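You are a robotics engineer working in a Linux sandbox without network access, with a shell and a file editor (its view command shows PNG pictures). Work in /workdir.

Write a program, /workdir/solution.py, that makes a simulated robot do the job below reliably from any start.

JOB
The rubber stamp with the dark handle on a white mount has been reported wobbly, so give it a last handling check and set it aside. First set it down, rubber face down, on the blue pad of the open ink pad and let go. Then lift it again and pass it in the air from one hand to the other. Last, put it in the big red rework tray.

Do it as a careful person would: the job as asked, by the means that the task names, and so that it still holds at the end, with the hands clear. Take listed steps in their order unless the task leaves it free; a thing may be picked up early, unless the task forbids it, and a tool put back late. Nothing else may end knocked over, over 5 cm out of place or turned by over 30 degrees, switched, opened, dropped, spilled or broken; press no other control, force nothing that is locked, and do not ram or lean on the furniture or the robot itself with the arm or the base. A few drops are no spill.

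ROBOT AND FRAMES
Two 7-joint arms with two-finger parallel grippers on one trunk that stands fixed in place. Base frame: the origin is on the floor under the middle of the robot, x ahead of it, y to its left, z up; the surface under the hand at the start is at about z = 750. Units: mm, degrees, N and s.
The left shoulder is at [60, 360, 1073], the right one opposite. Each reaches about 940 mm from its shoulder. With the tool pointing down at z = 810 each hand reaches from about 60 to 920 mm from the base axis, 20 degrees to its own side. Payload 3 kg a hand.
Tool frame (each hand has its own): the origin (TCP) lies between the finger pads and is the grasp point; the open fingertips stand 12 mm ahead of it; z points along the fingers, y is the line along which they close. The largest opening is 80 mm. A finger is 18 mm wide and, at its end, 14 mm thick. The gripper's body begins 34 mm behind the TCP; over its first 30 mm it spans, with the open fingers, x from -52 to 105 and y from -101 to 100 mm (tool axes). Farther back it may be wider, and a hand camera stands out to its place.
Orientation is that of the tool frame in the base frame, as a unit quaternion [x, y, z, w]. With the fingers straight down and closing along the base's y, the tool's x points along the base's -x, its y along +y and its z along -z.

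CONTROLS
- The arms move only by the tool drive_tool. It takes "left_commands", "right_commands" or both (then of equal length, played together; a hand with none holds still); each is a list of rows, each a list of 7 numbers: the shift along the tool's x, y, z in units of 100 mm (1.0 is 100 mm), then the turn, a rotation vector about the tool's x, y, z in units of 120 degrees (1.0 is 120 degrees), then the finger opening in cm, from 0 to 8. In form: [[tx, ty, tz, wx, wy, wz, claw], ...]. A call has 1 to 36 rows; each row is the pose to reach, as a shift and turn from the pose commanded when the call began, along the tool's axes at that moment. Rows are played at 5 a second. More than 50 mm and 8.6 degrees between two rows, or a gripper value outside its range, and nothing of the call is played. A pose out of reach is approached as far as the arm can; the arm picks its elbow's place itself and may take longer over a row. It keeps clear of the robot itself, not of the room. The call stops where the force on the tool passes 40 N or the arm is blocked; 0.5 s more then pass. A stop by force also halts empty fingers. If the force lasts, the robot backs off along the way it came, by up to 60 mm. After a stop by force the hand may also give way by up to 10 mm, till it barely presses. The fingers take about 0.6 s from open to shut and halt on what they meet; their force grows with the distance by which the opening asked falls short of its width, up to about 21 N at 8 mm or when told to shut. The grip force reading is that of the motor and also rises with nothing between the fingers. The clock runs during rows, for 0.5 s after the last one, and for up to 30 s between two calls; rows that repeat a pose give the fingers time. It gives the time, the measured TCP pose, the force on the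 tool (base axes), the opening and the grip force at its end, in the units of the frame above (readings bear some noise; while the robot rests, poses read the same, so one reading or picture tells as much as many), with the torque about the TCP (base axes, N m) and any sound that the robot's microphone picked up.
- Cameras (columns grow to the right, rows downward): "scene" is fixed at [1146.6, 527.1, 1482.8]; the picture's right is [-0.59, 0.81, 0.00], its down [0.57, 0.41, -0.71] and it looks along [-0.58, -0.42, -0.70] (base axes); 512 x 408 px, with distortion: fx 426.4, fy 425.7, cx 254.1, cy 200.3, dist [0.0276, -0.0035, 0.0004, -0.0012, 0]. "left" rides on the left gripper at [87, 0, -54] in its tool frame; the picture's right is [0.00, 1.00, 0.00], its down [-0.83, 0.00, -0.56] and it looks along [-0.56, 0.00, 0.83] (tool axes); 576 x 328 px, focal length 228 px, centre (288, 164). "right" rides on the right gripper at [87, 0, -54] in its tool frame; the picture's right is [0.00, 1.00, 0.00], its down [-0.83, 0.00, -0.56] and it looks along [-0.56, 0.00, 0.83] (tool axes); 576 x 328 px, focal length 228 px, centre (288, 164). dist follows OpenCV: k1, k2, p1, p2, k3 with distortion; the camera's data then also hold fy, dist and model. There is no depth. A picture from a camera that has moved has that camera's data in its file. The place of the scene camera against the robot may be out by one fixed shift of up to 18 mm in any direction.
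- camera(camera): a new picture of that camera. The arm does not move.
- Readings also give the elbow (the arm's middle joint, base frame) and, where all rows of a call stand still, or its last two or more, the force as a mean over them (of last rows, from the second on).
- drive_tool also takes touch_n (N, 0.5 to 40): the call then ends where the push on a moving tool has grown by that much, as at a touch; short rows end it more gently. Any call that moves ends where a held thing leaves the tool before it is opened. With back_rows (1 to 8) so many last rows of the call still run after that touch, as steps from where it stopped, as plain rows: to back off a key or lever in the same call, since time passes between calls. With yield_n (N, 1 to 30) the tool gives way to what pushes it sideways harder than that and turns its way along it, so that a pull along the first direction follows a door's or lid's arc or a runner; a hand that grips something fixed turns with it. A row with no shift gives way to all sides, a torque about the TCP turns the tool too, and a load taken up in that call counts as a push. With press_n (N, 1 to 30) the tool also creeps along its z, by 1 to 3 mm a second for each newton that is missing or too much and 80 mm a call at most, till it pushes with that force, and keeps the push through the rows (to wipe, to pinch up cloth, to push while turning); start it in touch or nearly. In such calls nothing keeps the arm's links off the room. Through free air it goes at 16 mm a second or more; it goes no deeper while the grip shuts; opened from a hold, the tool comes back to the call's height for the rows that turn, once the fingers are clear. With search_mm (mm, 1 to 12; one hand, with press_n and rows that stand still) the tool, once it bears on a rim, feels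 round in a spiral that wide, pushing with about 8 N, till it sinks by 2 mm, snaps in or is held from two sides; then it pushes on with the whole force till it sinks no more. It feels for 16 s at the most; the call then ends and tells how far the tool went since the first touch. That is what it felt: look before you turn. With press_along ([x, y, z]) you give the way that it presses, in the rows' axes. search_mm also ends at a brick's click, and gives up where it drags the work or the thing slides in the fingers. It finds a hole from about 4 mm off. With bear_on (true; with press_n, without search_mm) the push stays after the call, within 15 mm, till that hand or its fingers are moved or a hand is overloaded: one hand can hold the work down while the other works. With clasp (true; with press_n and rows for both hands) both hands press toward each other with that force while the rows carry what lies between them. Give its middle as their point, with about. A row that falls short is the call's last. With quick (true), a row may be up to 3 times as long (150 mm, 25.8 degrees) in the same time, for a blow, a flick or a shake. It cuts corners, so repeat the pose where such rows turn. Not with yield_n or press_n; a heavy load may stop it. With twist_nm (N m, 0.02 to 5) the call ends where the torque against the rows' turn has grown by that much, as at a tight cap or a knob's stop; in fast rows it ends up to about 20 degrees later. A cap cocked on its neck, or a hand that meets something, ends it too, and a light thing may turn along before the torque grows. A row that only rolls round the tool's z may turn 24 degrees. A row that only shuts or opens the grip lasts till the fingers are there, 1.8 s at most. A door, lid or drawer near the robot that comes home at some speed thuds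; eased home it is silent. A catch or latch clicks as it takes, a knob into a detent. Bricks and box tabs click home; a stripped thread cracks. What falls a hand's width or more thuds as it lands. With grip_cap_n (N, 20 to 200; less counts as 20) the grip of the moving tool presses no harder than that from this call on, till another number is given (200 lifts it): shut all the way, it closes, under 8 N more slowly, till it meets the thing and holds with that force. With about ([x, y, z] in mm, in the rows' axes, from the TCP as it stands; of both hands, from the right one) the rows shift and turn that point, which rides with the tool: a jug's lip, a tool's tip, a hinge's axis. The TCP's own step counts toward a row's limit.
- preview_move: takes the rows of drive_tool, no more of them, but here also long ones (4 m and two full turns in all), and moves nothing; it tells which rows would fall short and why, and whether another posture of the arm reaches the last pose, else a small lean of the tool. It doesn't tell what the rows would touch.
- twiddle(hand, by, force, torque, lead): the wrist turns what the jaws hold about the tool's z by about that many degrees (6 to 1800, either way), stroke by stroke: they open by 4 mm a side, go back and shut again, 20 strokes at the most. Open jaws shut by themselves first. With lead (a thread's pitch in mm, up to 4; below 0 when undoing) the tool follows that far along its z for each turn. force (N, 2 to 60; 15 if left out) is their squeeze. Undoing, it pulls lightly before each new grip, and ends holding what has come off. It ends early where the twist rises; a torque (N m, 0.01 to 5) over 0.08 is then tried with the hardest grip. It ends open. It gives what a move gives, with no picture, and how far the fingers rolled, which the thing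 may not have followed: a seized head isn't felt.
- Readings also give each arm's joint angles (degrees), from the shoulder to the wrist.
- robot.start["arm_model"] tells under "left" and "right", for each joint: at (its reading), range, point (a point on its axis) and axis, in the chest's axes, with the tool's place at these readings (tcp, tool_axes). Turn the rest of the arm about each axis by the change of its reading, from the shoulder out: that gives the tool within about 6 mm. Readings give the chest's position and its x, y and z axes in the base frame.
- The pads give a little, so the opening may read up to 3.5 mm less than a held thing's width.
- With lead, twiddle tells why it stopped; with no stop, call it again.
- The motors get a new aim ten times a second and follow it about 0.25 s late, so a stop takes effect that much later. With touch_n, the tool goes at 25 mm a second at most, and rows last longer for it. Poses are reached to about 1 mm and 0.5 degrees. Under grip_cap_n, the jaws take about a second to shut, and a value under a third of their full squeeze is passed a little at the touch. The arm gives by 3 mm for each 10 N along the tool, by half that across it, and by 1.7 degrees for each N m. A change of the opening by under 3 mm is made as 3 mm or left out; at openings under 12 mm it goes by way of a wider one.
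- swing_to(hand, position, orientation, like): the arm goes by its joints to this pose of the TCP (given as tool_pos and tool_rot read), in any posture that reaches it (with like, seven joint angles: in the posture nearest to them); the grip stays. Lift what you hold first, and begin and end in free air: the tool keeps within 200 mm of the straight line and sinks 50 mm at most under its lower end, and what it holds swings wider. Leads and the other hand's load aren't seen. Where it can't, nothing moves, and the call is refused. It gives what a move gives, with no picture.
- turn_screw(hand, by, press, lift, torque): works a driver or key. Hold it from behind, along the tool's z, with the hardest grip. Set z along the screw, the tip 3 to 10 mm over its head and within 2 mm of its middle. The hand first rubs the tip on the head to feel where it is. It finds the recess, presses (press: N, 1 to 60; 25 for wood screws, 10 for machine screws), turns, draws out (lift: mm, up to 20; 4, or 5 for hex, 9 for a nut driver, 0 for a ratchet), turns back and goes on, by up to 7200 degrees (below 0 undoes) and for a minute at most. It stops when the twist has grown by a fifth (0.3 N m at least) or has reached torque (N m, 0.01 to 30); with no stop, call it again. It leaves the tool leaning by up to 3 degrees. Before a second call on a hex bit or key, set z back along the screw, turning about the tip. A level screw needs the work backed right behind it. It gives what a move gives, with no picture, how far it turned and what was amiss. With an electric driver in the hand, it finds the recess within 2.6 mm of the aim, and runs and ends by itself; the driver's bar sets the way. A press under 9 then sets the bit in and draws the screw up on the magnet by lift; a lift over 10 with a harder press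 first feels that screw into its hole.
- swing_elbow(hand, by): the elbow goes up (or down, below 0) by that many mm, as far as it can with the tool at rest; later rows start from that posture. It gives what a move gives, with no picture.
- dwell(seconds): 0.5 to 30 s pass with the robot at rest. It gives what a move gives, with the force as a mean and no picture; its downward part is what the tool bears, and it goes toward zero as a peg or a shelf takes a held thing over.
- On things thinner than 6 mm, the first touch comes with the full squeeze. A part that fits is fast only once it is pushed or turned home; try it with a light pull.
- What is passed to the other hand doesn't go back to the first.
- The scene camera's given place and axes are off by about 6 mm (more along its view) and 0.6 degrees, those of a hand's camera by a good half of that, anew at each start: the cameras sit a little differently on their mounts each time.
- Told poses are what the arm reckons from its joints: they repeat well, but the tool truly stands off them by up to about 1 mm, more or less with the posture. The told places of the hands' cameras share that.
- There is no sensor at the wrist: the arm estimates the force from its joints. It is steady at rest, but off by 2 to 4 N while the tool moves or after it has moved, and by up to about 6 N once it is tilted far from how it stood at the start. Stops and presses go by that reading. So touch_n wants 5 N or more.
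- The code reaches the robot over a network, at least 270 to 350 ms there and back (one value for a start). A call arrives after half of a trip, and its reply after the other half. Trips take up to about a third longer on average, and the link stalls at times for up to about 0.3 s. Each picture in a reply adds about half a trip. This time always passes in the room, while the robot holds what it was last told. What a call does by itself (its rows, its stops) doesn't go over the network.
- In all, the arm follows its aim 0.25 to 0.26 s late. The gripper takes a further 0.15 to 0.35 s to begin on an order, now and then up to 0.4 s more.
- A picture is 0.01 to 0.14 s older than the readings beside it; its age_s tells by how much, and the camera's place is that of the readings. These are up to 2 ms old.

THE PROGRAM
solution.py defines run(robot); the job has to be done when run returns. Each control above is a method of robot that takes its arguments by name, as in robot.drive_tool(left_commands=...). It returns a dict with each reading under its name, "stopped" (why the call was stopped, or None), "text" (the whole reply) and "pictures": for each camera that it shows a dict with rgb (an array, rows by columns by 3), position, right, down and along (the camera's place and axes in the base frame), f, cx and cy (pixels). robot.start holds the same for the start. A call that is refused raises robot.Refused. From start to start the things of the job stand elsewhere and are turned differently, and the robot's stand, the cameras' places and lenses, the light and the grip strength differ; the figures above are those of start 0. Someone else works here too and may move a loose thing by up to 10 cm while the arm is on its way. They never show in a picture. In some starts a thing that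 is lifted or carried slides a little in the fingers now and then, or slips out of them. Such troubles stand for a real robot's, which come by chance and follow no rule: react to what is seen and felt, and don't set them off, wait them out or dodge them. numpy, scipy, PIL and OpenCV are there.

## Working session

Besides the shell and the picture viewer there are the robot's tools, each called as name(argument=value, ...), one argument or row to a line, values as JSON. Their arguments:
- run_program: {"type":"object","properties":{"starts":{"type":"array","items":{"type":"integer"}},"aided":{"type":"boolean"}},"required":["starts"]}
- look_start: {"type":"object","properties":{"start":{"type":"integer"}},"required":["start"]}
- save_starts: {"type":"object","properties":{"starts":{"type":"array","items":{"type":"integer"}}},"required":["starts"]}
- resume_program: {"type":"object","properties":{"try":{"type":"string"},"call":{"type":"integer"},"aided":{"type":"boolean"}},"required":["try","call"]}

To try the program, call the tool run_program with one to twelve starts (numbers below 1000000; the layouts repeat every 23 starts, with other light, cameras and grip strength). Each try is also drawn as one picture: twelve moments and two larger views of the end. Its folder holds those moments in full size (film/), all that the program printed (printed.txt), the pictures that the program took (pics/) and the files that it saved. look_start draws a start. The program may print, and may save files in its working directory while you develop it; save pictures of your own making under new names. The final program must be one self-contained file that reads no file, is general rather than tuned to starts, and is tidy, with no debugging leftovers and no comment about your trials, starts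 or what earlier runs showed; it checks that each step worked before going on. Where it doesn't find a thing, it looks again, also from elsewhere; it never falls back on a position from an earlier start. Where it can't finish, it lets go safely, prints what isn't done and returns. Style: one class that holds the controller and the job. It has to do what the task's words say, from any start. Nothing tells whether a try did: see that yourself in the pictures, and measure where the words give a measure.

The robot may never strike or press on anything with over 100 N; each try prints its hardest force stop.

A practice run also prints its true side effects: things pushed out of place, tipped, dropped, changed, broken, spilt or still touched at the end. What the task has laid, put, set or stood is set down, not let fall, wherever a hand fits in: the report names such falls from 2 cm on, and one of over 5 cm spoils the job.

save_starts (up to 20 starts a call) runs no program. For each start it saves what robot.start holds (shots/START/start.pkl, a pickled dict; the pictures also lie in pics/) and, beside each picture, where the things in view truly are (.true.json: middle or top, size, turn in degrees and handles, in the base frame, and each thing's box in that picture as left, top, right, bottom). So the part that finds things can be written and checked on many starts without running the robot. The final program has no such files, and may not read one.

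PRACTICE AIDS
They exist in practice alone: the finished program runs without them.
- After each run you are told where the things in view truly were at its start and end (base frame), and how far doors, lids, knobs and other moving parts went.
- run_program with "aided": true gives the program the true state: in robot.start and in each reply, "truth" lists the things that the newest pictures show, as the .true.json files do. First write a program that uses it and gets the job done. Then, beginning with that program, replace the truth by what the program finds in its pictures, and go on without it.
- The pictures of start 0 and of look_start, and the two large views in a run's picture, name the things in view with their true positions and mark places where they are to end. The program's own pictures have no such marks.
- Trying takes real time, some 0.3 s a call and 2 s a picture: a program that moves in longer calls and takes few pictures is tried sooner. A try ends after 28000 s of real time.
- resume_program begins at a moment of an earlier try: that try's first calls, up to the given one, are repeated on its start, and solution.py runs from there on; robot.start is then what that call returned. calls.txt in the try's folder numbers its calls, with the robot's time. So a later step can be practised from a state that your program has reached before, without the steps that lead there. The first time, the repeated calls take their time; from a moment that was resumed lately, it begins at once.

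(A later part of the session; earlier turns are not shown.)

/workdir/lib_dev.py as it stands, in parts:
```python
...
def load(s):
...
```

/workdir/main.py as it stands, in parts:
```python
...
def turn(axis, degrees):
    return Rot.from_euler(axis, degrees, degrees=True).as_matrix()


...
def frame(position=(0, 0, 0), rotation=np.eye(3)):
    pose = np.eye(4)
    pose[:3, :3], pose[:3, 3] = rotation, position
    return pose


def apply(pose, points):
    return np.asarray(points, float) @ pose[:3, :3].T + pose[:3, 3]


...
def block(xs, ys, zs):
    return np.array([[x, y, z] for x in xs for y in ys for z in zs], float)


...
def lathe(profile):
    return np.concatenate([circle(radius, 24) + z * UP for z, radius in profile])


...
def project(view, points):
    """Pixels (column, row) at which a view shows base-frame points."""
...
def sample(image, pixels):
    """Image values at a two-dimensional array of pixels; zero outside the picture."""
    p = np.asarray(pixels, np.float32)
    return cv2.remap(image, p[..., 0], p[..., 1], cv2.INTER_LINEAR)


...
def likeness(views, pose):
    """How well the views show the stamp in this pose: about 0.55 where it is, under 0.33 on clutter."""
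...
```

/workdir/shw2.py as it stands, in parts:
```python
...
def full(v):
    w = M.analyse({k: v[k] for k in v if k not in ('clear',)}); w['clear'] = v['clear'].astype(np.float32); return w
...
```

```bash
cd /workdir && sed -n 420,1000p main.py
```

```text
            best = scores.argmax()
            guesses.append((scores[best], frame(origins[best], rotation), spots[best]))
            scores[np.linalg.norm(spots - spots[best], axis=1) < 30] = 0
    tried, found = [], []
    for score, pose, spot in sorted(guesses, key=lambda guess: -guess[0]):
        if score > 0 and len(tried) < 30 and sum(np.linalg.norm(spot - other) < 30 for other in tried) < 8:
            tried.append(spot)
            found.append(best_fit([view], [pose], stiffness=(0.02, 0.02, 0.15, 4, 4, 1)))
    return sorted(found, key=lambda fit: -fit[0])


# ---------------------------------------------------------------- finding the pad and the tray

def fit_box(view, name, guess=None):
    """Fits the pad's blue rectangle or the tray's red box to a view.
    Gives (overlap with its colour, share of it in sight, pose)."""
    length, width, heights = BOXES[name]
    stride = 2 if name == "ink pad" else 4
    _, patches = cv2.connectedComponents(view[name].astype(np.uint8))
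    rows, columns = (index * stride for index in np.nonzero(view["clear"][::stride, ::stride] > 0.5))
    rays = (view["along"] + np.outer(columns + 0.5 - view["cx"], view["right"]) / view["f"]
            + np.outer(rows + 0.5 - view["cy"], view["down"]) / view["f"])
    down = unit(rays)[:, 2] < -0.25
    rays, patch = rays[down], patches[rows[down], columns[down]]
    hits = np.array([view["position"] + rays * (TABLE + h - view["position"][2]) / rays[:, 2:] for h in heights])
    areas = (stride / view["f"] * (TABLE + heights[0] - view["position"][2])) ** 2 / np.abs(rays[:, 2]) ** 3
    face = block(np.linspace(-length, length, 9), np.linspace(-width, width, 7), (0,))

    def pose_of(x):
        return frame((x[0], x[1], TABLE + heights[0]), turn("z", np.degrees(x[2] / length)))

    def cover(x, points):
        return soft(-outside_box(pose_of(x), name, points).min(0) * 60 / length)

    def misfit(x, seed, points, votes):
        return 0.02 * np.sum(((x - seed) / length) ** 2) - cover(x, points) @ votes

    best = 0.0, 0.0, None
    for label in np.nonzero(np.bincount(patch, areas)[1:] > 0.6 * length * width)[0] + 1:
        middle, _, yaw = cv2.minAreaRect(hits[0, patch == label, :2].astype(np.float32))
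        near = np.linalg.norm(hits[0, :, :2] - middle, axis=1) < 2.5 * length
        points, coloured = hits[:, near], patch[near] > 0
        if not coloured.any() or not all(low < value < high for value, (low, high) in zip(middle, BENCH)):
            continue
        seeds = [(middle, yaw, 0.0), (middle, yaw + 90, 0.0)]
        if guess is not None:
            seeds.append((guess[:2, 3], heading(guess), 0.02))
        for position, yaw, trust in seeds:
            seed = np.r_[position, np.radians(yaw) * length]
            options = {"initial_simplex": seed + np.eye(4, 3) * length / 5, "xatol": 0.3, "fatol": 1e-3}
            x = minimize(misfit, seed, (seed, points, (2.0 * coloured - 1) / coloured.sum()), "Nelder-Mead",
                         options=options).x
            inside = cover(x, points) > 0.5
            overlap = (inside & coloured).sum() / (inside | coloured).sum() + trust
            if overlap > best[0]:
                best = overlap, sample(view["clear"], project(view, apply(pose_of(x), face)[None])).mean(), pose_of(x)
    return best


# ---------------------------------------------------------------- grips

def grip_options(stamp):
    """Ways to take the stamp as it rests, as (tool pose, part held)."""
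    axis = stamp[:3, 2]
    if angle(axis, UP) < 30:
        return [(stamp @ frame(KNOB_MIDDLE - UP, pointing_down(twist, lean)), "top")
                for twist in (90, -90) for lean in (0, -12, 12)]
    across = unit(np.cross(UP, axis))
    options = []
    for sign, lean in product((1, -1), (-20, -10, 0, 18, 35)):
        rotation = jaws(sign * across, -UP) @ turn("y", lean)
        for part, middle in (("knob", KNOB_MIDDLE), ("neck", NECK_MIDDLE)):
            tool = frame(apply(stamp, middle) + 4 * UP, rotation)
            fingers = np.concatenate([apply(backed(tool, back), finger_points(GRIPS[part][0])) for back in (0, 8, 16)])
            reach = np.abs(apply(np.linalg.inv(stamp), fingers) - MOUNT_MIDDLE)
            if not (reach < [HALF_LENGTH + 2, HALF_WIDTH + 2, 9.5]).all(1).any():
                options.append((tool, part))
        if abs(stamp[2, 0]) < 0.25:
            closing = stamp[:3, 0] * np.sign(stamp[:3, 0] @ rotation[:, 1])
            options.append((frame(apply(stamp, MOUNT_MIDDLE) + 4 * UP, jaws(closing, rotation[:, 2])), "ends"))
        for end in (21, -21):
            tool = frame(apply(stamp, (end, 0, MOUNT_TOP / 2)) + 4 * UP, jaws(sign * axis, -UP) @ turn("y", lean))
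            if tool[:3, 2] @ stamp[:3, 0] * np.sign(end) < 0.05 and abs(axis[2]) < 0.4:
                options.append((tool, "faces"))
    return options


def jaws(closing, approach):
    """The tool orientation that closes along one direction and points as nearly as it can along another."""
    ahead = unit(approach - closing * (approach @ closing))
    return np.c_[np.cross(closing, ahead), closing, ahead]


def lean_to_stand(held):
    """The tool's lean at which a stamp, given in the tool frame, is upright."""
    return np.degrees(np.arctan2(held[0, 2], -held[2, 2]))


def standing_lean(held):
    """A lean of the tool, clear of the bench, from which the stamp settles on its rubber face; or None."""
    lean = np.clip(lean_to_stand(held), -35, 70)
    settles_from = 30 if abs(held[1, 1]) > 0.9 else 12
    by_knob = np.linalg.inv(held)[2, 3] > 48
    return lean if by_knob and abs(lean - lean_to_stand(held)) < settles_from else None


def resting_lean(held):
    """A moderate lean of the tool at which the stamp has the least way to settle."""
    def cost(lean):
        return ((BALANCE - CORNERS) @ (pointing_down(0, lean) @ held[:3, :3])[2]).max() + abs(lean) / 15

    return min(range(-20, 36), key=cost)


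def held_squarely(held):
    """Whether the knob is held from above with the mount along the closing line, as pad and handover need."""
    return angle(held[:3, 2], -UP) < 22 and abs(held[1, 0]) > 0.94


def held_firmly(held):
    """Whether the thick part of the knob is between the finger pads."""
    return np.linalg.norm(apply(held, KNOB_MIDDLE)) < 7


# ---------------------------------------------------------------- the job

class StampJob:
    """The controller and the job. A step that goes wrong raises RuntimeError; the hands then draw back,
    and the job goes on from its first unfinished step."""

    def __init__(self, robot):
        self.robot = robot
        self.readings = robot.start
        self.claw = {"left": 80.0, "right": 80.0}
        self.cameras = {hand: camera_place(robot.start["pictures"][hand], self.tool(hand), self.opening(hand))
                        for hand in SIDE}
        self.views = []
        self.places = {"ink pad": None, "tray": None}
        self.last_seen = None  # the stamp's pose when it was last seen or held
        self.holder = self.held = None  # the hand that has the stamp, and the stamp's pose in its tool frame
        self.failed_grips = []
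        self.inked = self.passed = self.stowed = False

    # ---- moving

    def tool(self, hand):
        return frame(self.readings[hand + "_tool_pos"], Rot.from_quat(self.readings[hand + "_tool_rot"]).as_matrix())

    def opening(self, hand):
        return self.readings[hand + "_grip_width"]

    def drive(self, hand, poses, **options):
        """Plays tool poses in one call. Tells whether it ended at a touch."""
        steps = np.linalg.inv(self.tool(hand)) @ np.array(poses)
        turns = Rot.from_matrix(steps[:, :3, :3]).as_rotvec(degrees=True)
        rows = np.c_[steps[:, :3, 3] / 100, turns / 120, np.full(len(steps), self.claw[hand] / 10)]
        self.readings = self.robot.drive_tool(**{hand + "_commands": rows.tolist()}, **options)
        stopped = self.readings["stopped"]
        if self.holder:
            self.last_seen = self.tool(self.holder) @ self.held
            if self.opening(self.holder) < 6 or "left the tool" in (stopped or ""):
                self.holder = None
                raise RuntimeError("the stamp slipped out of the fingers")
        if stopped and "touch_n" not in options:
            raise RuntimeError(f"the {hand} arm was stopped")
        return bool(stopped)

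    def move(self, hand, goal, step=None, **options):
        """Goes straight to a pose. Tells whether it ended at a touch."""
        poses = glide(hand, self.tool(hand), goal, step or (30 if hand == self.holder else 45))
        return any(self.drive(hand, poses[first:first + 22], **options) for first in range(0, len(poses), 22))

    def set_claw(self, hand, opening):
        self.claw[hand] = opening
        self.drive(hand, [self.tool(hand)] * 2)

    def depth(self, hand, tool):
        """How far the hand and what it holds reach below the TCP in this orientation."""
        points = hand_points(self.opening(hand))
        if hand == self.holder:
            points = np.r_[points, apply(self.held, CORNERS)]
        return -(points @ tool[2, :3]).min()

    def travel(self, hand, goal):
        """Goes up, across and down to a pose, clear of what stands on the bench."""
        start = self.tool(hand)
        path = [start] + glide(hand, start, goal, 40)
        clearance = 45 if hand == self.holder else 100
        if self.places["tray"] is not None:
            if outside_box(self.places["tray"], "tray", np.array(path)[:, :3, 3]).min() < 75:
                clearance = max(clearance, 92)
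        height = TABLE + clearance + max(self.depth(hand, pose) for pose in path)
        if len(path) > 2 and start[2, 3] < height - 3:
            self.move(hand, at_height(start, height))
        if len(path) > 2 and goal[2, 3] < height - 3:
            self.move(hand, at_height(goal, height))
        self.move(hand, goal)

    def arrive(self, hand, goal):
        """Corrects what is left of the way to a pose, and makes sure that the tool is there."""
        for _ in range(3):
            now = self.tool(hand)
            if distance(now, goal) < 2.5 and max(angle(now[:3, k], goal[:3, k]) for k in (1, 2)) < 2:
                return
            self.move(hand, goal)
        raise RuntimeError(f"the {hand} hand does not reach its place")

    def feel_to(self, hand, goal, step, force, slack):
        """Goes slowly to a pose. A touch more than slack short of it counts only if it comes again at the
        same place. Tells whether it ended at a touch."""
        for _ in range(4):
            start = self.tool(hand)
            if not self.move(hand, goal, step, touch_n=force):
                return False
            if distance(self.tool(hand), goal) < slack or distance(self.tool(hand), start) < 2.5:
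                break
        return True

    def park(self, hand):
        goal = frame((450, 400 * SIDE[hand], 1080), pointing_down(0))
        if distance(self.tool(hand), goal) > 30:
            self.claw[hand] = 80.0
            self.travel(hand, goal)

    # ---- looking

    def look(self, camera):
        picture = dict(self.robot.camera(camera=camera)["pictures"][camera])
        if camera in SIDE:
            if self.cameras[camera][0] < 7 and self.opening(camera) > 75:
                fresh = camera_place(picture, self.tool(camera), self.opening(camera))
                self.cameras[camera] = max(self.cameras[camera], fresh, key=lambda fit: fit[0])
            picture["position"] = apply(self.tool(camera), self.cameras[camera][1])
        fingers = [solid for hand in SIDE for solid in finger_solids(self.tool(hand), self.opening(hand))]
        view = without(analyse(picture), fingers)
        if camera in SIDE:
            self.views = self.views[-19:] + [view]
        return view

    def see_place(self, name, view, stamp=None):
        """Updates the pad's or the tray's pose from a view. Tells whether the view showed it well enough."""
        if stamp is not None:
            view = without(view, [apply(stamp, corners) for corners in PARTS.values()])
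        known = self.places[name]
        overlap, in_sight, pose = fit_box(view, name, known)
        if overlap < 0.85:
            return False
        confirmed = known is not None and distance(pose, known) < 15 and in_sight > 0.2
        if confirmed or in_sight > 0.5:
            self.places[name] = pose
        return confirmed or in_sight > 0.5

    def find_place(self, name, hand):
        """Looks for the pad or the tray: where the scene camera hints at it, then all over that side."""
        points = [np.array([x, y * SIDE[hand], TABLE]) for x, y in ((520, 200), (420, 30), (680, 330), (400, 380))]
        overlap, _, hint = fit_box(self.look("scene"), name)
        if overlap > 0.7:
            points.insert(0, hint[:3, 3])
        for point in points:
            self.travel(hand, viewpoint(hand, point, 260 if hand == self.holder else 320, lean=24))
            if self.see_place(name, self.look(hand), self.last_seen if self.holder else None):
                return
        raise RuntimeError(f"the {name} is not found")

    def examine(self, hand, point):
        """Looks closely from two or three sides for the stamp near a point. Gives its pose and those views."""
        views, guesses = [], []
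        for twist, height, lean in ((-30, 150, 0), (40, 150, 0), (0, 190, 24)):
            self.travel(hand, viewpoint(hand, point, height, lean, -twist * SIDE[hand]))
            views.append(self.look(hand))
            found = stamp_candidates(views[-1], around(point, 140))
            guesses += [pose for _, pose in found[:6]]
            if found and found[0][0] > 0.4:
                point = apply(found[0][1], NECK_MIDDLE)
            for first in range(len(views) - 1):
                score, pose = best_fit(views[first:], guesses)
                if score > 0.4 and min(likeness([view], pose) for view in views[first:]) > 0.25:
                    return pose, views[first:]
        return None

    def find_stamp(self, hand):
        """Surveys the bench, first where the stamp last was, and examines what looks like it."""
        points = [np.array([x, y * SIDE[hand], TABLE])
                  for x, y in ((520, 210), (450, 0), (680, 250), (380, 420), (600, -130))]
        if self.last_seen is not None:
            points.insert(0, self.last_seen[:3, 3])
        self.claw[hand] = 80.0
        for point in points:
            self.travel(hand, viewpoint(hand, point, 320, lean=24))
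            view = self.look(hand)
            self.see_place("ink pad", view)
            found = stamp_candidates(view, BENCH)
            if not found or found[0][0] < 0.42:
                found += stamp_candidates(self.look("scene"), BENCH)
            examined = []
            for score, pose in sorted(found, key=lambda fit: -fit[0]):
                if score > 0.3 and len(examined) < 2 and all(distance(pose, other) > 90 for other in examined):
                    examined.append(pose)
< truncated 15 characters >     result = self.examine(hand, apply(pose, NECK_MIDDLE))
                    if result:
                        self.last_seen = result[0]
                        return result
        self.last_seen = None
        raise RuntimeError("the stamp is not found")

    def review_grip(self, *more_views):
        """Measures anew how the stamp sits in the fingers. Gives the holder's view."""
        view, tool = self.look(self.holder), self.tool(self.holder)
        views, steady, expected = [view, *more_views], (0.2, 0.2, 0.2, 6, 6, 6), tool @ self.held
        score, pose = best_fit(views, [expected], stiffness=steady)
        if score < 0.45:
            slid = [tool @ frame(rotation=turn("y", swing)) @ self.held for swing in (-40, -25, -12, 12, 25, 40)]
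            slid += [frame(-drop * UP) @ expected for drop in (5, 10, 15)]
            other_score, other_pose = best_fit(views, slid, stiffness=steady)
            if other_score > score + 0.12:
                score, pose = other_score, other_pose
        if score > 0.33 and np.linalg.norm(apply(pose, CORNERS) - apply(expected, CORNERS), axis=1).max() > 4.5:
            self.held, self.last_seen = np.linalg.inv(tool) @ pose, pose
        return view

    def obstruction(self, points):
        """How likely it is that something is in the way, summed over each row of points. A point is known
        to be free where some view has shown bare bench behind it."""
        free = np.max([sample(view["bench"] * view["clear"], project(view, points)) for view in self.views], 0)
        height = points[..., 2] - TABLE
        risk = (1 - free) * np.interp(height, (18, 22, 36, 40, 100, 104), (1, 0.2, 0.2, 0.02, 0.02, 0))
        if self.places["tray"] is not None:
            outside = outside_box(self.places["tray"], "tray", points)
            wall = np.interp(outside, (-24, -14, 0, 8), (0, 30, 30, 0))
            risk = np.where((outside < 8) & (height < 76), wall, risk)
        return (risk + 50 * (height < 0)).sum(-1)

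    # ---- picking up and setting down

    def choose_grip(self, hand, stamp):
        """The grip with the most room and the least strain, as (tool pose, part held); None if the hand
        gets at none."""
        best, lowest = None, 100.0
        for tool, part in grip_options(stamp):
            held, points = np.linalg.inv(tool) @ stamp, hand_points(GRIPS[part][1])
            cost = self.obstruction(np.array([apply(backed(tool, back), points) for back in (0, 25, 55)])).max()
            cost += 2 * strain(hand, tool) + 30 * sum(
                distance(tool, failed) < 5 and angle(tool[:3, 0], failed[:3, 0]) < 5 for failed in self.failed_grips)
            if part == "top":
                cost += abs(lean_to_stand(held)) / 6
            elif hand == "right" and standing_lean(held) is not None:
                cost += abs(lean_to_stand(held) - standing_lean(held)) / 20
            else:
                cost += angle(tool[:3, 2], -UP) / 10 + {"ends": 4, "knob": 6, "neck": 6, "faces": 8}[part]
            if cost < lowest and strain(hand, tool) < 1:
                best, lowest = (tool, part), cost
        return best

    def pick(self, hand, sighting):
        """Picks the stamp up where it was sighted. Gives the pose that it had there."""
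        stamp, views = sighting
        choice = self.choose_grip(hand, stamp)
        if choice is None:
            raise RuntimeError(f"the {hand} hand cannot get at the stamp")
        goal, part = choice
        grip = np.linalg.inv(stamp) @ goal
        self.claw[hand] = GRIPS[part][1]
        hover = backed(goal, 55)
        if angle(self.tool(hand)[:3, 0], hover[:3, 0]) > 8 or distance(self.tool(hand), hover) > 25:
            self.travel(hand, hover)
        view = self.look(hand)
        checked = refine(views + [view], stamp)
        if likeness([view], checked) < 0.3 or distance(checked, stamp) > 6:
            raise RuntimeError("the stamp is no longer where it was")
        goal = checked @ grip
        self.failed_grips.append(goal)
        self.arrive(hand, backed(goal, 55))
        self.feel_to(hand, goal, 5, 7, 3.5)
        if distance(self.tool(hand), goal) > 3.5:
            raise RuntimeError("something is in the fingers' way")
        if likeness([self.look(hand)], checked) < 0.12:
            raise RuntimeError("the stamp is not between the fingers")
        self.close_on(hand, part)
        self.failed_grips.clear()
        self.holder, self.held = hand, np.linalg.inv(self.tool(hand)) @ checked
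        self.move(hand, frame(45 * UP) @ self.tool(hand), 15)
        self.review_grip()
        return checked

    def close_on(self, hand, part):
        """Shuts the fingers, and opens them again unless they hold something as wide as this part."""
        opening = self.claw[hand]
        self.set_claw(hand, 0.0)
        if abs(self.opening(hand) - GRIPS[part][0]) > 4.5:
            self.set_claw(hand, opening)
            raise RuntimeError(f"the {hand} fingers did not close on the stamp")

    def set_down(self, goal, surface):
        """Lowers the stamp at goal till it bears on the surface, lets go and draws back."""
        hand = self.holder
        level = surface + self.depth(hand, goal)
        self.arrive(hand, at_height(goal, max(self.tool(hand)[2, 3], level + 20)))
        if self.tool(hand)[2, 3] > level + 35:
            self.move(hand, at_height(goal, level + 30), 20)
        self.move(hand, at_height(goal, level + 5), 5, touch_n=6)
        if not self.feel_to(hand, at_height(goal, level - 8), 1.2, 5, 11):
            raise RuntimeError("the stamp met nothing to rest on")
        if self.tool(hand)[2, 3] > level + 6:
            self.review_grip()
            if self.tool(hand)[2, 3] > surface + self.depth(hand, goal) + 6:
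                raise RuntimeError("something is in the stamp's way")
        self.holder = None
        self.set_claw(hand, min(80.0, self.opening(hand) + 24))
        self.move(hand, frame(25 * UP) @ backed(self.tool(hand), 30), 15)

    def stand(self, goal, surface):
        """Sets the stamp down upright with the right hand. Gives the sighting of it standing there."""
        self.set_down(goal, surface)
        self.readings = self.robot.dwell(seconds=1.0)
        view = self.look("right")
        score, stamp = best_fit([view], [self.last_seen], stiffness=(0.02, 0.02, 0.2, 4, 4, 1))
        if score < 0.35 or angle(stamp[:3, 2], UP) > 7:
            raise RuntimeError("the stamp is not seen standing")
        return stamp, [view]

    def set_aside(self):
        """Puts the stamp on a free part of the bench: upright where the grip allows it, or else turned so
        that the right hand's next grip will."""
        hand, lean = self.holder, standing_lean(self.held)
        stands = lean is not None
        lean = lean if stands else resting_lean(self.held)
        points = np.r_[hand_points(self.opening(hand) + 24), circle(55, 8) - 130 * UP, circle(70, 8) - 207 * UP]
        plot = np.r_[circle(15, 6), circle(35, 12), circle(55, 16), circle(80, 16) + 20 * UP] + UP
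        level = TABLE + self.depth(hand, frame(rotation=pointing_down(0, lean))) + 1
        goals, rows, costs = [], [], []
        for spot, twist in product(block(range(360, 700, 20), range(-420, 40, 20), (level,)), (1, -1)):
            goal = frame(spot, pointing_down(bearing(hand, spot) + twist * (90 if lean > 35 else 45), lean))
            stamp = goal @ self.held
            retake = easy_twist("right", spot) if stands else np.degrees(np.arctan2(-stamp[1, 2], -stamp[0, 2]))
            effort = max(strain(hand, goal), strain("right", frame(spot, pointing_down(retake))))
            goals.append(goal)
            rows.append(np.r_[apply(goal, points), plot + [*apply(stamp, NECK_MIDDLE)[:2], TABLE]])
            costs.append(distance(goal, self.tool(hand)) / 100 + abs(spot[0] - 540) / 150 + 100 * max(0, effort - 0.7))
        goal = goals[np.argmin(self.obstruction(np.array(rows)) + costs)]
        self.travel(hand, frame(45 * UP) @ goal)
        self.review_grip()
        self.set_down(goal, TABLE)
        self.travel(hand, viewpoint(hand, goal[:3, 3], 200))
        self.park("left")

    def hold_by_knob(self, sighting=None):
        """Ends with the right hand holding the stamp from above. The left one helps where the right one
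        cannot get at it."""
        for _ in range(6):
            origin = None
            if self.holder is None:
                sighting = sighting or self.find_stamp("right")
                hand = "right" if self.choose_grip("right", sighting[0]) else "left"
                self.park(OTHER[hand])
                origin = self.pick(hand, sighting)
            if self.holder != "right" or not held_squarely(self.held):
                self.set_aside()
                sighting = None
            elif origin is not None and not held_firmly(self.held):
                sighting = self.stand(origin @ np.linalg.inv(self.held), origin[2, 3])
            else:
                return
        raise RuntimeError("the stamp does not get upright")

    def bring_over(self, name, plan, clearance):
        """Carries the stamp over the pad or the tray, following it if it has been moved. Gives the tool
        pose that plan wants there."""
        hand = self.holder
        for _ in range(4):
            if self.places[name] is None:
                self.find_place(name, hand)
            goal = plan()
            self.travel(hand, at_height(goal, TABLE + clearance + self.depth(hand, goal)))
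            view = self.review_grip()
            if not self.see_place(name, view, self.last_seen):
                self.find_place(name, hand)
            elif np.linalg.norm((plan() - goal)[:2, 3]) < 20:
                return plan()
        raise RuntimeError(f"the {name} does not stay in place")

    # ---- the steps

    def pose_on_pad(self):
        """The tool pose that stands the stamp lengthwise in the middle of the blue pad."""
        tools = [self.places["ink pad"] @ frame(rotation=turn("z", yaw)) @ np.linalg.inv(self.held) for yaw in (0, 180)]
        nearness = [angle(tool[:3, 0], self.tool("right")[:3, 0]) / 600 for tool in tools]
        return tools[np.argmin([strain("right", tool) + near for tool, near in zip(tools, nearness)])]

    def ink(self):
        """Stands the stamp on the pad and lets go. Gives the sighting of it there."""
        self.hold_by_knob()
        goal = self.bring_over("ink pad", self.pose_on_pad, 47)
        if not held_squarely(self.held):
            raise RuntimeError("the stamp has slid in the fingers")
        stamp, views = self.stand(goal, PAD_TOP)
        if not self.see_place("ink pad", views[0], stamp):
            raise RuntimeError("the pad is not seen under the stamp")
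        if outside_box(self.places["ink pad"], "ink pad", apply(stamp, PARTS["rubber"])).max() > -2:
            raise RuntimeError("the rubber face is not wholly on the pad")
        self.inked = True
        return stamp, views

    def hand_over(self, sighting):
        """The right hand shows the mount to the left one, which comes at a right angle and takes its ends."""
        self.hold_by_knob(sighting)
        taking = turn("x", -45) @ pointing_down(-90)

        def taking_pose():
            if not held_squarely(self.held):
                raise RuntimeError("the stamp has slid in the fingers")
            length = self.last_seen[:3, 0]
            rotation = jaws(length * np.sign(length @ taking[:, 1]), taking[:, 2])
            return backed(frame(apply(self.last_seen, MOUNT_MIDDLE), rotation), 3)

        self.travel("right", frame(HANDOVER, turn("x", 45) @ pointing_down(90)))
        self.review_grip()
        self.claw["left"] = 80.0
        self.travel("left", backed(taking_pose(), 150))
        self.move("left", backed(taking_pose(), 55), 30)
        self.review_grip(self.look("left"))
        goal = taking_pose()
        self.arrive("left", backed(goal, 55))
        self.feel_to("left", goal, 5, 7, 3.5)
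        self.review_grip()
        if distance(self.tool("left"), taking_pose()) > 18:
            raise RuntimeError("the mount is not between the left fingers")
        self.arrive("left", taking_pose())
        self.close_on("left", "ends")
        self.holder, self.held = "left", np.linalg.inv(self.tool("left")) @ self.last_seen
        self.set_claw("right", 70.0)
        self.passed = True
        self.move("right", backed(self.tool("right"), 110), 25)

    def pose_in_tray(self):
        """A tool pose near the tray's middle, in easy reach and with the hand clear of the walls."""
        tray, lean = self.places["tray"], resting_lean(self.held)
        points = np.r_[hand_points(80), apply(self.held, CORNERS)]
        best, lowest = None, np.inf
        for quarter in (0, 90, 180, 270):
            rotation = pointing_down(heading(tray) + quarter, lean)
            for spot in apply(tray, block(range(-120, 121, 15), range(-90, 91, 15), (-50,))):
                tool = frame(spot, rotation)
                cost = (max(0.0, outside_box(tray, "tray", apply(tool, points)).max() + 45) / 10
                        + 6 * max(0.0, strain("left", tool) - 0.4) + distance(tool, tray) / 150)
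                if cost < lowest:
                    best, lowest = tool, cost
        return best

    def in_tray(self, stamp):
        return outside_box(self.places["tray"], "tray", apply(stamp, CORNERS)).max() < 0

    def put_away(self):
        """Sets the stamp down in the tray with the left hand, and sees that it rests there."""
        self.park("right")
        if self.holder is None:
            sighting = self.find_stamp("left")
            if self.in_tray(sighting[0]) and not self.choose_grip("left", sighting[0]):
                print("The stamp has fallen into the tray where no hand fits in; it stays there.")
                self.stowed = True
                return
            self.pick("left", sighting)
        self.set_down(self.bring_over("tray", self.pose_in_tray, 150), TRAY_FLOOR)
        self.claw["left"] = 80.0
        self.move("left", at_height(self.tool("left"), TABLE + 170))
        view = self.look("left")
        guesses = [pose for _, pose in stamp_candidates(view, around(self.last_seen[:3, 3], 100))[:3]]
        score, stamp = best_fit([view], [self.last_seen] + guesses)
        if score < 0.35:
            stamp, _ = self.find_stamp("left")
        self.see_place("tray", view, stamp)
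        if not self.in_tray(stamp):
            raise RuntimeError("the stamp is not in the tray")
        self.stowed = True

    def draw_back(self):
        """After a mishap, takes the hands out of close quarters."""
        for hand in sorted(SIDE, key=lambda name: name == self.holder):
            tool = self.tool(hand)
            if hand == self.holder:
                self.move(hand, at_height(tool, max(tool[2, 3], TABLE + 50 + self.depth(hand, tool))), 15)
            elif tool[2, 3] < TABLE + 250:
```

```bash
cd /workdir && sed -n 1000,1050p main.py; echo -------; cat hook.py; echo -------; cat drops.py; echo ------; cat summ.py; echo ------; cat t2.py; echo -----; cat shw.py; echo ----; cat shw2.py; ls; ls runs | tail -40
```

```text
            elif tool[2, 3] < TABLE + 250:
                self.move(hand, backed(tool, 70), 20)
        self.readings = self.robot.dwell(seconds=1.0)
        idle = OTHER[self.holder or ("left" if self.passed else "right")]
        self.park(idle)
        if self.holder:
            self.review_grip()

    def work(self):
        """Does the steps that are still to do."""
        if self.places["tray"] is None:
            self.park("right")
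            self.find_place("tray", "left")
            self.park("left")
        sighting = None if self.inked else self.ink()
        if not self.passed:
            self.hand_over(sighting)
        self.put_away()

    def let_go(self):
        """Leaves the stamp on the bench or in the tray, and the hands clear."""
        self.draw_back()
        if self.holder:
            self.set_aside()
        for hand in SIDE:
            self.park(hand)

    def attempt(self, *steps):
        """Runs steps in turn, and tells whether they all went well."""
        try:
            for step in steps:
                step()
        except Exception as mishap:
            print(f"Mishap: {mishap}.")
            return False
        return True

    def run(self):
        if self.attempt(self.work) or any(self.attempt(self.draw_back, self.work) for _ in range(19)):
            print("Done: the stamp was inked, passed from hand to hand and laid in the rework tray.")
            return
        any(self.attempt(self.let_go) for _ in range(3))
        steps = {"setting the stamp on the pad": self.inked, "passing it to the other hand": self.passed,
                 "putting it in the tray": self.stowed}
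        print("Not done: " + ", ".join(step for step, done in steps.items() if not done) + ".")


def run(robot):
    StampJob(robot).run()
-------


# ======== practice hook
import pickle, functools, io, sys
_log = []
_out = open("trace.txt", "w")
def _p(*a): print(" ".join(str(x) for x in a).replace("np.float64", ""), file=_out); _out.flush()
np.set_printoptions(suppress=True, precision=1, linewidth=200)
def _wrap(name):
    f = getattr(StampJob, name)
    @functools.wraps(f)
    def g(self, *a, **k):
        _p(f"{self.readings['time_s']:6.1f} > {name}", *[x for x in a if isinstance(x, (str, float, int))])
        return f(self, *a, **k)
    setattr(StampJob, name, g)
for _n in "find_place examine find_stamp pick set_down set_aside bring_over ink hand_over put_away draw_back let_go".split(): _wrap(_n)
_drive = StampJob.drive
def drive(self, hand, poses, **o):
    try: return _drive(self, hand, poses, **o)
    finally:
        r = self.readings
        _p(f"{r['time_s']:6.1f}     {hand[0]} n={len(poses)} at", np.array(r[hand+'_tool_pos']), 'err', round(distance(self.tool(hand), poses[-1]), 1), 'w', r[hand+'_grip_width'], 'F', r[hand+'_wrist_force'], 'q', np.round(r[hand+'_joint angles']).astype(int), o or '', (r['stopped'] or '')[:60])
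StampJob.drive = drive
_review = StampJob.review_grip
def review(self, *m):
    v = _review(self, *m); h = self.held
    _p("         held: knob", apply(h, KNOB_MIDDLE), 'axis', np.degrees(np.arcsin(h[:2, 2])), 'x', h[:3, 0].round(2).tolist(), 'like', round(likeness([v, *m], self.tool(self.holder) @ h), 2), _err(self))
    return v
StampJob.review_grip = review
def _err(self):
    t = _truth.get('stamp')
    if not t or self.last_seen is None: return ''
    return 'TRUE-err', (apply(self.last_seen, (0, 0, 37)) - t['centre']).round(1).tolist(), round(angle(self.last_seen[:3, 2], UP) - t['tilt'], 1), 'tilt', t['tilt']
_see = StampJob.see_place
def see(self, name, view, stamp=None):
    v = without(view, [apply(stamp, c) for c in PARTS.values()]) if stamp is not None else view
    o, s, p = fit_box(v, name, self.places[name])
    _p("         see", name, round(o, 2), round(s, 2), None if p is None else (p[:2, 3].round().tolist(), round(heading(p))))
    return _see(self, name, view, stamp)
StampJob.see_place = see
_choose = StampJob.choose_grip
def choose(self, hand, stamp):
    c = _choose(self, hand, stamp)
    _p("         stamp", stamp[:3, 3], 'tilt', round(angle(stamp[:3, 2], UP)), _err(self), 'grip', c and (hand, c[1], 'lean', round(angle(c[0][:3, 2], -UP)), 'tostand', round(lean_to_stand(np.linalg.inv(c[0]) @ stamp)), round(strain(hand, c[0]), 2), round(self.obstruction(apply(c[0], hand_points(GRIPS[c[1]][1]))[None])[0], 1)))
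    return c
StampJob.choose_grip = choose
_look = StampJob.look
def look(self, cam):
    v = _look(self, cam)
    _log.append({k: v[k] for k in v if k in ('rgb', 'position', 'right', 'down', 'along', 'f', 'cx', 'cy', 'fy', 'dist')} | dict(clear=v['clear'] > .5, t=self.readings['time_s'], cam=cam, last=self.last_seen, places=dict(self.places), truth=_truth.get('stamp')))
    return v
StampJob.look = look
import traceback
def attempt(self, *steps):
    try:
        for step in steps: step()
    except Exception as e:
        _p(f"{self.readings['time_s']:6.1f} !! {e!r}"[:300])
        if not isinstance(e, RuntimeError): _p(traceback.format_exc()); print("BUG", repr(e)[:200])
        return False
    return True
StampJob.attempt = attempt
_truth = {}
def run(robot):
    cam = robot.camera
    def camera(**k):
        o = cam(**k)
        t = [t for t in o.get('truth', []) if t['name'] == 'rubber stamp']
        _truth['stamp'] = t[0] if t else None
        return o
    robot.camera = camera
    job = StampJob(robot)
    try:
        if 'scenario' in globals(): scenario(job)
        job.run()
    finally: pickle.dump(_log, open('log.pkl', 'wb'))
-------


# ======== practice scenario: the harness opens the fingers during some carries
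def scenario(job):
    robot = job.robot
    rng = np.random.default_rng(int(abs(robot.start["pictures"]["scene"]["rgb"].astype(int).sum())) % 100000 + SEED)
    left = dict(PLAN)
    inner = StampJob.drive
    def drive(self, hand, poses, **o):
        phase = "left" if self.passed else "inked" if self.inked else "fresh"
        if self.holder == hand and not o and len(poses) >= 6 and left.get(phase, 0) > 0:
            left[phase] -= 1
            k = int(rng.integers(0, len(poses) - 2))
            real = robot.drive_tool
            def fake(**a):
                rows = a[hand + "_commands"][:k + 4]
                for r in rows[k:]: r[6] = 8.0
                return real(**{hand + "_commands": rows})
            robot.drive_tool = fake
            _p("  >>> harness drop", phase, k, len(poses))
            try: inner(self, hand, poses)
            finally: robot.drive_tool = real
            self.holder = None
            raise RuntimeError("harness drop")
        return inner(self, hand, poses, **o)
    StampJob.drive = drive
------
import sys, glob, re
for d in sorted(glob.glob(f'runs/{sys.argv[1]}_*'), key=lambda d: int(d.split('start')[1].split('_')[0])):
    t = open(d + '/trace.txt').read().splitlines()
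    steps = [l.split('> ')[1].split()[0] for l in t if ' > ' in l]
    end = [l for l in t if re.match(r'\s*\d+\.\d ', l)][-1].split()[0]
    print(d[5:], end + 's', ' '.join(f'{k}:{steps.count(k)}' for k in ('pick', 'find_stamp', 'examine', 'find_place', 'set_aside', 'set_down', 'draw_back')))
    if len(sys.argv) > 2 and any('!!' in l for l in t):
        last = ''; tm = ''
        for l in t:
            if re.match(r'\s*\d+\.\d ', l): tm = l.split()[0]
            if '!!' in l: print('    ', l.replace('RuntimeError', '')[:110])
            elif l.strip().startswith('stamp') and l != last:
                last = l
                if "'top'" not in l or len(sys.argv) > 3: print('    ', tm, re.sub(r"\s+", ' ', l).replace("'", '').replace('TRUE-err, ', '')[:170])
------
import pickle, numpy as np, glob, sys, re
import main as M
from shw2 import full
from multiprocessing import Pool
def job(run):
    log = [v for v in pickle.load(open(run + '/log.pkl', 'rb')) if v['cam'] != 'scene']
    times = [float(l.split()[0]) for l in open(run + '/trace.txt') if '> examine' in l]
    out = []; seen = []
    for t in times:
        vs = [v for v in log if t < v['t'] < t + 13.5 and v['position'][2] < 1060][:3]
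        if len(vs) < 2: continue
        if vs[-1]['position'][2] < 930: vs = vs[:-1]
        key = np.r_[vs[0]['position'], vs[1]['position']]
        if any(np.abs(key - k).max() < 12 for k in seen): continue
        seen.append(key)
        tr = [v['truth'] for v in vs if v['truth']]
        ws = [full(v) for v in vs]
        point = vs[0]['position'] + [0, 0, 0]; point = point + (M.unit((vs[0]['along'] * [1, 1, 0])) * 87)
        guesses = [p for w in ws for _, p in M.stamp_candidates(w, M.around(point, 160))[:6]]
        fits = [M.refine(ws, g) for g in guesses]
        sc = [(M.likeness(ws, p), min(M.likeness([w], p) for w in ws), bool(tr) and np.linalg.norm(M.apply(p, (0, 0, 37)) - tr[0]['centre']) < 6 and abs(M.angle(p[:3, 2], M.UP) - tr[0]['tilt']) < 8, bool(tr) and np.linalg.norm(M.apply(p, (0, 0, 37)) - tr[0]['centre']) < 50) for p in fits]
        good = max([s[:2] for s in sc if s[2]], default=None); wrongpose = max([s[:2] for s in sc if s[3] and not s[2]], default=None); bad = max([s[:2] for s in sc if not s[3]], default=None)
        out.append((run[5:], t, len(ws), good, wrongpose, bad))
    return out
if __name__ == '__main__':
    res = sum(Pool(4).map(job, sorted(glob.glob('runs/' + sys.argv[1]))), [])
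    f = lambda x: '-' if x is None else f'{x[0]:.2f}/{x[1]:.2f}'
    print('true', np.sort([r[3][0] for r in res if r[3]]).round(2))
    print('true-min', np.sort([r[3][1] for r in res if r[3]]).round(2))
    print('clutter', np.sort([r[5][0] for r in res if r[5]]).round(2)[-25:])
    for r in res:
        if (r[3] and r[3][0] < 0.42) or (r[5] and r[5][0] > 0.2) or (r[4] and (not r[3] or r[4][0] > r[3][0] - 0.05)): print(r[:3], 'true', f(r[3]), 'wrongpose', f(r[4]), 'clutter', f(r[5]))
-----
import sys, pickle, numpy as np, cv2
from PIL import Image
import main as M
def draw(v, scale=1):
    im = np.ascontiguousarray(v['rgb']).copy()
    if v.get('last') is not None:
        try:
            _, px, _, _ = M.outline(v, v['last'], 3.0)
            for p in px: cv2.circle(im, (int(round(p[0])), int(round(p[1]))), 0, (255, 255, 0), -1)
        except Exception as e: pass
    cv2.putText(im, f"{v['cam']} {v['t']:.0f}", (4, 14), 0, 0.5, (255, 0, 255), 1)
    out = np.zeros((328, 576, 3), np.uint8); h, w = im.shape[:2]
    if h != 328: im = cv2.resize(im, (int(w*328/h), 328))
    out[:, :im.shape[1]] = im
    return out
if __name__ == '__main__':
    log = pickle.load(open(f'runs/{sys.argv[1]}/log.pkl', 'rb'))
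    t0, t1 = float(sys.argv[2]), float(sys.argv[3])
    ims = [draw(v) for v in log if t0 <= v['t'] <= t1][:12]
    cols = 3 if len(ims) > 4 else 2
    while len(ims) % cols: ims.append(np.zeros_like(ims[0]))
    Image.fromarray(np.vstack([np.hstack(ims[i:i+cols]) for i in range(0, len(ims), cols)])).save('view.png')
----
import sys, pickle, numpy as np, cv2
from PIL import Image
import main as M
from shw import draw
def full(v):
    w = M.analyse({k: v[k] for k in v if k not in ('clear',)}); w['clear'] = v['clear'].astype(np.float32); return w
if __name__ == '__main__':
    ims = []
    for a in sys.argv[1:]:
        run, ts = a.split(':'); log = pickle.load(open(f'runs/{run}/log.pkl', 'rb'))
        for t in ts.split(','):
            v = min((v for v in log if v['cam'] != 'scene'), key=lambda v: abs(v['t'] - float(t)))
            im = draw(v)
            if v['last'] is not None: cv2.putText(im, f"{run} {M.likeness([full(v)], v['last']):.2f}", (4, 30), 0, 0.5, (255, 0, 255), 1)
            ims.append(im)
    cols = 3 if len(ims) > 4 else 2
    while len(ims) % cols: ims.append(np.zeros_like(ims[0]))
    Image.fromarray(np.vstack([np.hstack(ims[i:i+cols]) for i in range(0, len(ims), cols)])).save('view.png')
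D.pkl
collect.py
data.py
drops.py
ev.py
ev2.py
explore1.py
fing.py
hook.py
ik.py
lib_dev.py
main.py
main_v1.py
mont.py
pics
runs
shape.py
shots
shw.py
shw2.py
solution.py
start0
stats.py
summ.py
sz.py
t1.py
t2.py
t3.py
view.png
vis.py
003_start0
004_start1
004_start2
004_start3
004_start4
004_start5
004_start6
005_start1
005_start2
005_start3
005_start4
005_start5
006_start11
006_start13
006_start18
006_start4
006_start7
006_start9
007_start0
007_start1
008_start0
008_start10
008_start11
008_start12
008_start2
008_start3
008_start4
008_start5
008_start6
008_start7
008_start8
008_start9
009_start13
009_start14
009_start15
009_start16
009_start17
009_start18
009_start19
009_start20
```

```bash
cd /workdir && cat > t4.py <<'EOF'
import pickle, numpy as np, glob, sys, re
import main as M
from shw2 import full
BODY = np.r_[M.block(np.linspace(-25, 25, 7), (-9, 9), (6, 15)), M.lathe([(26, 3), (36, 3)])[::6], M.lathe([(50, 6), (59.5, 9), (68, 6)])[::3]]
def presence(view, pose):
    px = M.project(view, M.apply(pose, BODY))[None]
    other = np.maximum(view['bench'], (view['ink pad'] | view['tray']).astype(np.float32))
    clear = M.sample(view['clear'], px)[0]
    o = M.sample(other, px)[0]
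    return 1 - (o * clear).sum() / max(clear.sum(), 1), clear.sum() / len(BODY), 1 - (M.sample(view['bench'], px)[0] * clear).sum() / max(clear.sum(), 1)
rng = np.random.default_rng(0)
for run in sorted(glob.glob('runs/00[89]_*')):
    log = [v for v in pickle.load(open(run + '/log.pkl', 'rb')) if v['cam'] != 'scene']
    lines = open(run + '/trace.txt').read().splitlines()
    times = [float(l.split()[0]) for l in lines if '> pick' in l]
    seen = []
    for t in times:
        for v in [v for v in log if v['t'] > t][:2]:
            if v['last'] is None or v['t'] > t + 16: continue
            if any(np.abs(v['position'] - k).max() < 4 for k in seen): continue
            seen.append(v['position'])
            w = full(v); p = v['last']
            err = np.linalg.norm(M.apply(p, (0, 0, 37)) - v['truth']['centre']) if v['truth'] else -1
            pr = presence(w, p); lk = M.likeness([w], p)
            offs = [presence(w, M.frame(M.turn('z', a)[:, 0] * 15) @ p)[0] for a in range(0, 360, 60)]
            if lk < 0.35 or pr[0] < 0.85 or err > 6:
                print(run[5:], round(v['t']), 'err', round(err), 'like %.2f' % lk, 'pres %.2f clear %.2f notbench %.2f' % pr, 'off15', np.round(offs, 1))
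EOF
python t4.py
```

```text
008_start0 38 err 68 like 0.02 pres 0.45 clear 1.00 notbench 1.00 off15 [0.5 0.1 0.1 0.1 0.4 0.7]
008_start0 42 err 68 like 0.01 pres 0.29 clear 1.00 notbench 0.62 off15 [0.2 0.2 0.2 0.2 0.7 0.3]
008_start0 66 err 45 like 0.08 pres 0.54 clear 1.00 notbench 0.90 off15 [0.4 0.3 0.4 0.7 0.8 0.4]
008_start0 69 err 45 like 0.02 pres 0.24 clear 1.00 notbench 0.25 off15 [0.1 0.1 0.3 0.5 0.3 0. ]
008_start11 48 err 2 like 0.34 pres 1.00 clear 1.00 notbench 1.00 off15 [0.7 0.8 1.  0.9 0.8 0.8]
008_start2 37 err 65 like 0.00 pres 0.01 clear 1.00 notbench 0.01 off15 [0.  0.3 0.3 0.  0.  0.3]
008_start2 40 err 65 like 0.00 pres 0.00 clear 1.00 notbench 0.00 off15 [0.  0.  0.  0.  0.1 0.1]
008_start2 65 err 58 like 0.00 pres 0.32 clear 1.00 notbench 0.32 off15 [0.4 0.4 0.3 0.  0.3 0.8]
008_start2 69 err 58 like 0.00 pres 0.02 clear 1.00 notbench 0.02 off15 [0.1 0.  0.  0.  0.3 0.1]
008_start2 131 err 11 like 0.11 pres 0.79 clear 1.00 notbench 0.79 off15 [0.3 0.7 0.9 0.8 0.7 0.4]
008_start2 135 err 11 like 0.11 pres 0.69 clear 1.00 notbench 0.69 off15 [0.4 0.4 0.5 0.8 0.6 0.5]
009_start13 113 err 78 like 0.00 pres 0.00 clear 1.00 notbench 0.00 off15 [0. 0. 0. 0. 0. 0.]
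009_start13 119 err 78 like 0.00 pres 0.02 clear 1.00 notbench 0.02 off15 [0. 0. 0. 0. 0. 0.]
009_start13 130 err 2 like 0.61 pres 0.68 clear 1.00 notbench 1.00 off15 [0.4 0.7 0.5 0.3 0.4 0.3]
009_start13 135 err 2 like 0.30 pres 0.59 clear 0.90 notbench 1.00 off15 [0.4 0.7 0.5 0.4 0.4 0.3]
009_start13 171 err 1 like 0.32 pres 1.00 clear 1.00 notbench 1.00 off15 [0.7 0.6 0.8 0.9 0.8 0.8]
009_start13 175 err 1 like 0.21 pres 1.00 clear 0.98 notbench 1.00 off15 [0.9 0.9 0.9 1.  0.9 0.8]
009_start13 274 err 2 like 0.40 pres 0.65 clear 1.00 notbench 1.00 off15 [0.3 0.3 0.6 0.6 0.8 0.8]
009_start13 278 err 2 like 0.24 pres 0.66 clear 1.00 notbench 0.98 off15 [0.5 0.5 0.5 0.5 0.6 0.7]
009_start14 102 err 2 like 0.22 pres 0.93 clear 1.00 notbench 0.93 off15 [0.8 0.5 0.5 0.9 0.6 0.6]
009_start14 111 err 2 like 0.57 pres 0.61 clear 1.00 notbench 1.00 off15 [0.7 0.3 0.3 0.4 0.2 0.3]
009_start16 101 err 2 like 0.22 pres 1.00 clear 0.68 notbench 1.00 off15 [0.7 0.9 1.  0.7 0.6 0.9]
009_start16 140 err 2 like 0.13 pres 1.00 clear 0.99 notbench 1.00 off15 [0.9 1.  1.  0.9 0.9 0.9]
009_start16 237 err 70 like 0.00 pres 0.00 clear 1.00 notbench 1.00 off15 [0.  0.  0.  0.1 0.  0. ]
009_start16 244 err 70 like 0.00 pres 0.01 clear 1.00 notbench 1.00 off15 [0.  0.  0.1 0.1 0.  0. ]
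009_start16 256 err 3 like 0.30 pres 0.77 clear 1.00 notbench 1.00 off15 [0.4 0.3 0.5 0.3 0.4 0.5]
009_start16 260 err 3 like 0.00 pres 0.81 clear 0.90 notbench 1.00 off15 [0.5 0.5 0.5 0.7 0.8 0.8]
009_start16 281 err 2 like 0.35 pres 0.88 clear 1.00 notbench 1.00 off15 [0.4 0.3 0.4 0.4 0.5 0.6]
009_start16 285 err 2 like 0.09 pres 0.50 clear 0.63 notbench 1.00 off15 [0.5 0.3 0.3 0.4 0.4 0.5]
009_start16 306 err 2 like 0.35 pres 0.88 clear 1.00 notbench 1.00 off15 [0.4 0.3 0.4 0.4 0.6 0.6]
009_start16 309 err 2 like 0.32 pres 0.77 clear 1.00 notbench 1.00 off15 [0.6 0.3 0.4 0.3 0.6 0.8]
009_start17 106 err 2 like 0.23 pres 0.86 clear 1.00 notbench 0.86 off15 [0.7 0.4 0.4 0.9 0.4 0.3]
009_start17 182 err 3 like 0.19 pres 0.85 clear 1.00 notbench 0.85 off15 [0.6 0.6 0.6 0.8 0.4 0.3]
009_start18 78 err 4 like 0.34 pres 1.00 clear 1.00 notbench 1.00 off15 [0.6 0.8 0.7 0.7 0.7 0.7]
009_start18 106 err 1 like 0.24 pres 1.00 clear 1.00 notbench 1.00 off15 [0.9 1.  1.  0.9 0.9 0.8]
009_start19 104 err 2 like 0.25 pres 1.00 clear 1.00 notbench 1.00 off15 [0.7 0.7 0.4 0.5 0.7 0.4]
009_start19 110 err 2 like 0.53 pres 0.68 clear 1.00 notbench 1.00 off15 [0.4 0.4 0.3 0.6 0.7 0.5]
009_start19 161 err 4 like 0.20 pres 1.00 clear 1.00 notbench 1.00 off15 [0.7 0.7 0.4 0.5 0.5 0.4]
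009_start20 69 err 2 like 0.30 pres 1.00 clear 1.00 notbench 1.00 off15 [0.7 0.9 1.  0.9 0.8 0.8]
009_start20 72 err 2 like 0.17 pres 0.99 clear 1.00 notbench 0.99 off15 [0.8 0.9 1.  1.  1.  0.9]
009_start20 160 err 3 like 0.43 pres 0.65 clear 1.00 notbench 1.00 off15 [0.5 0.3 0.4 0.7 0.7 0.5]
009_start20 187 err 3 like 0.30 pres 0.99 clear 1.00 notbench 0.99 off15 [0.9 0.6 0.6 0.8 0.8 0.9]
009_start20 215 err 3 like 0.16 pres 1.00 clear 0.76 notbench 1.00 off15 [0.4 0.9 0.7 0.6 0.8 0.7]
009_start20 242 err 2 like 0.27 pres 1.00 clear 0.78 notbench 1.00 off15 [0.5 0.7 0.9 0.6 0.7 0.6]
009_start20 277 err 1 like 0.34 pres 0.99 clear 1.00 notbench 0.99 off15 [0.9 0.7 0.5 0.7 0.5 0.7]
009_start20 280 err 1 like 0.11 pres 0.98 clear 0.95 notbench 0.98 off15 [1.  0.8 0.7 0.9 0.8 0.9]
009_start20 382 err 3 like 0.21 pres 0.82 clear 1.00 notbench 1.00 off15 [0.6 0.6 0.5 0.3 0.3 0.4]
009_start20 586 err 4 like 0.05 pres 0.77 clear 0.69 notbench 1.00 off15 [0.6 0.8 0.3 0.3 0.4 0.3]
009_start20 609 err 3 like 0.24 pres 0.80 clear 1.00 notbench 1.00 off15 [0.6 0.7 0.4 0.3 0.3 0.4]
```

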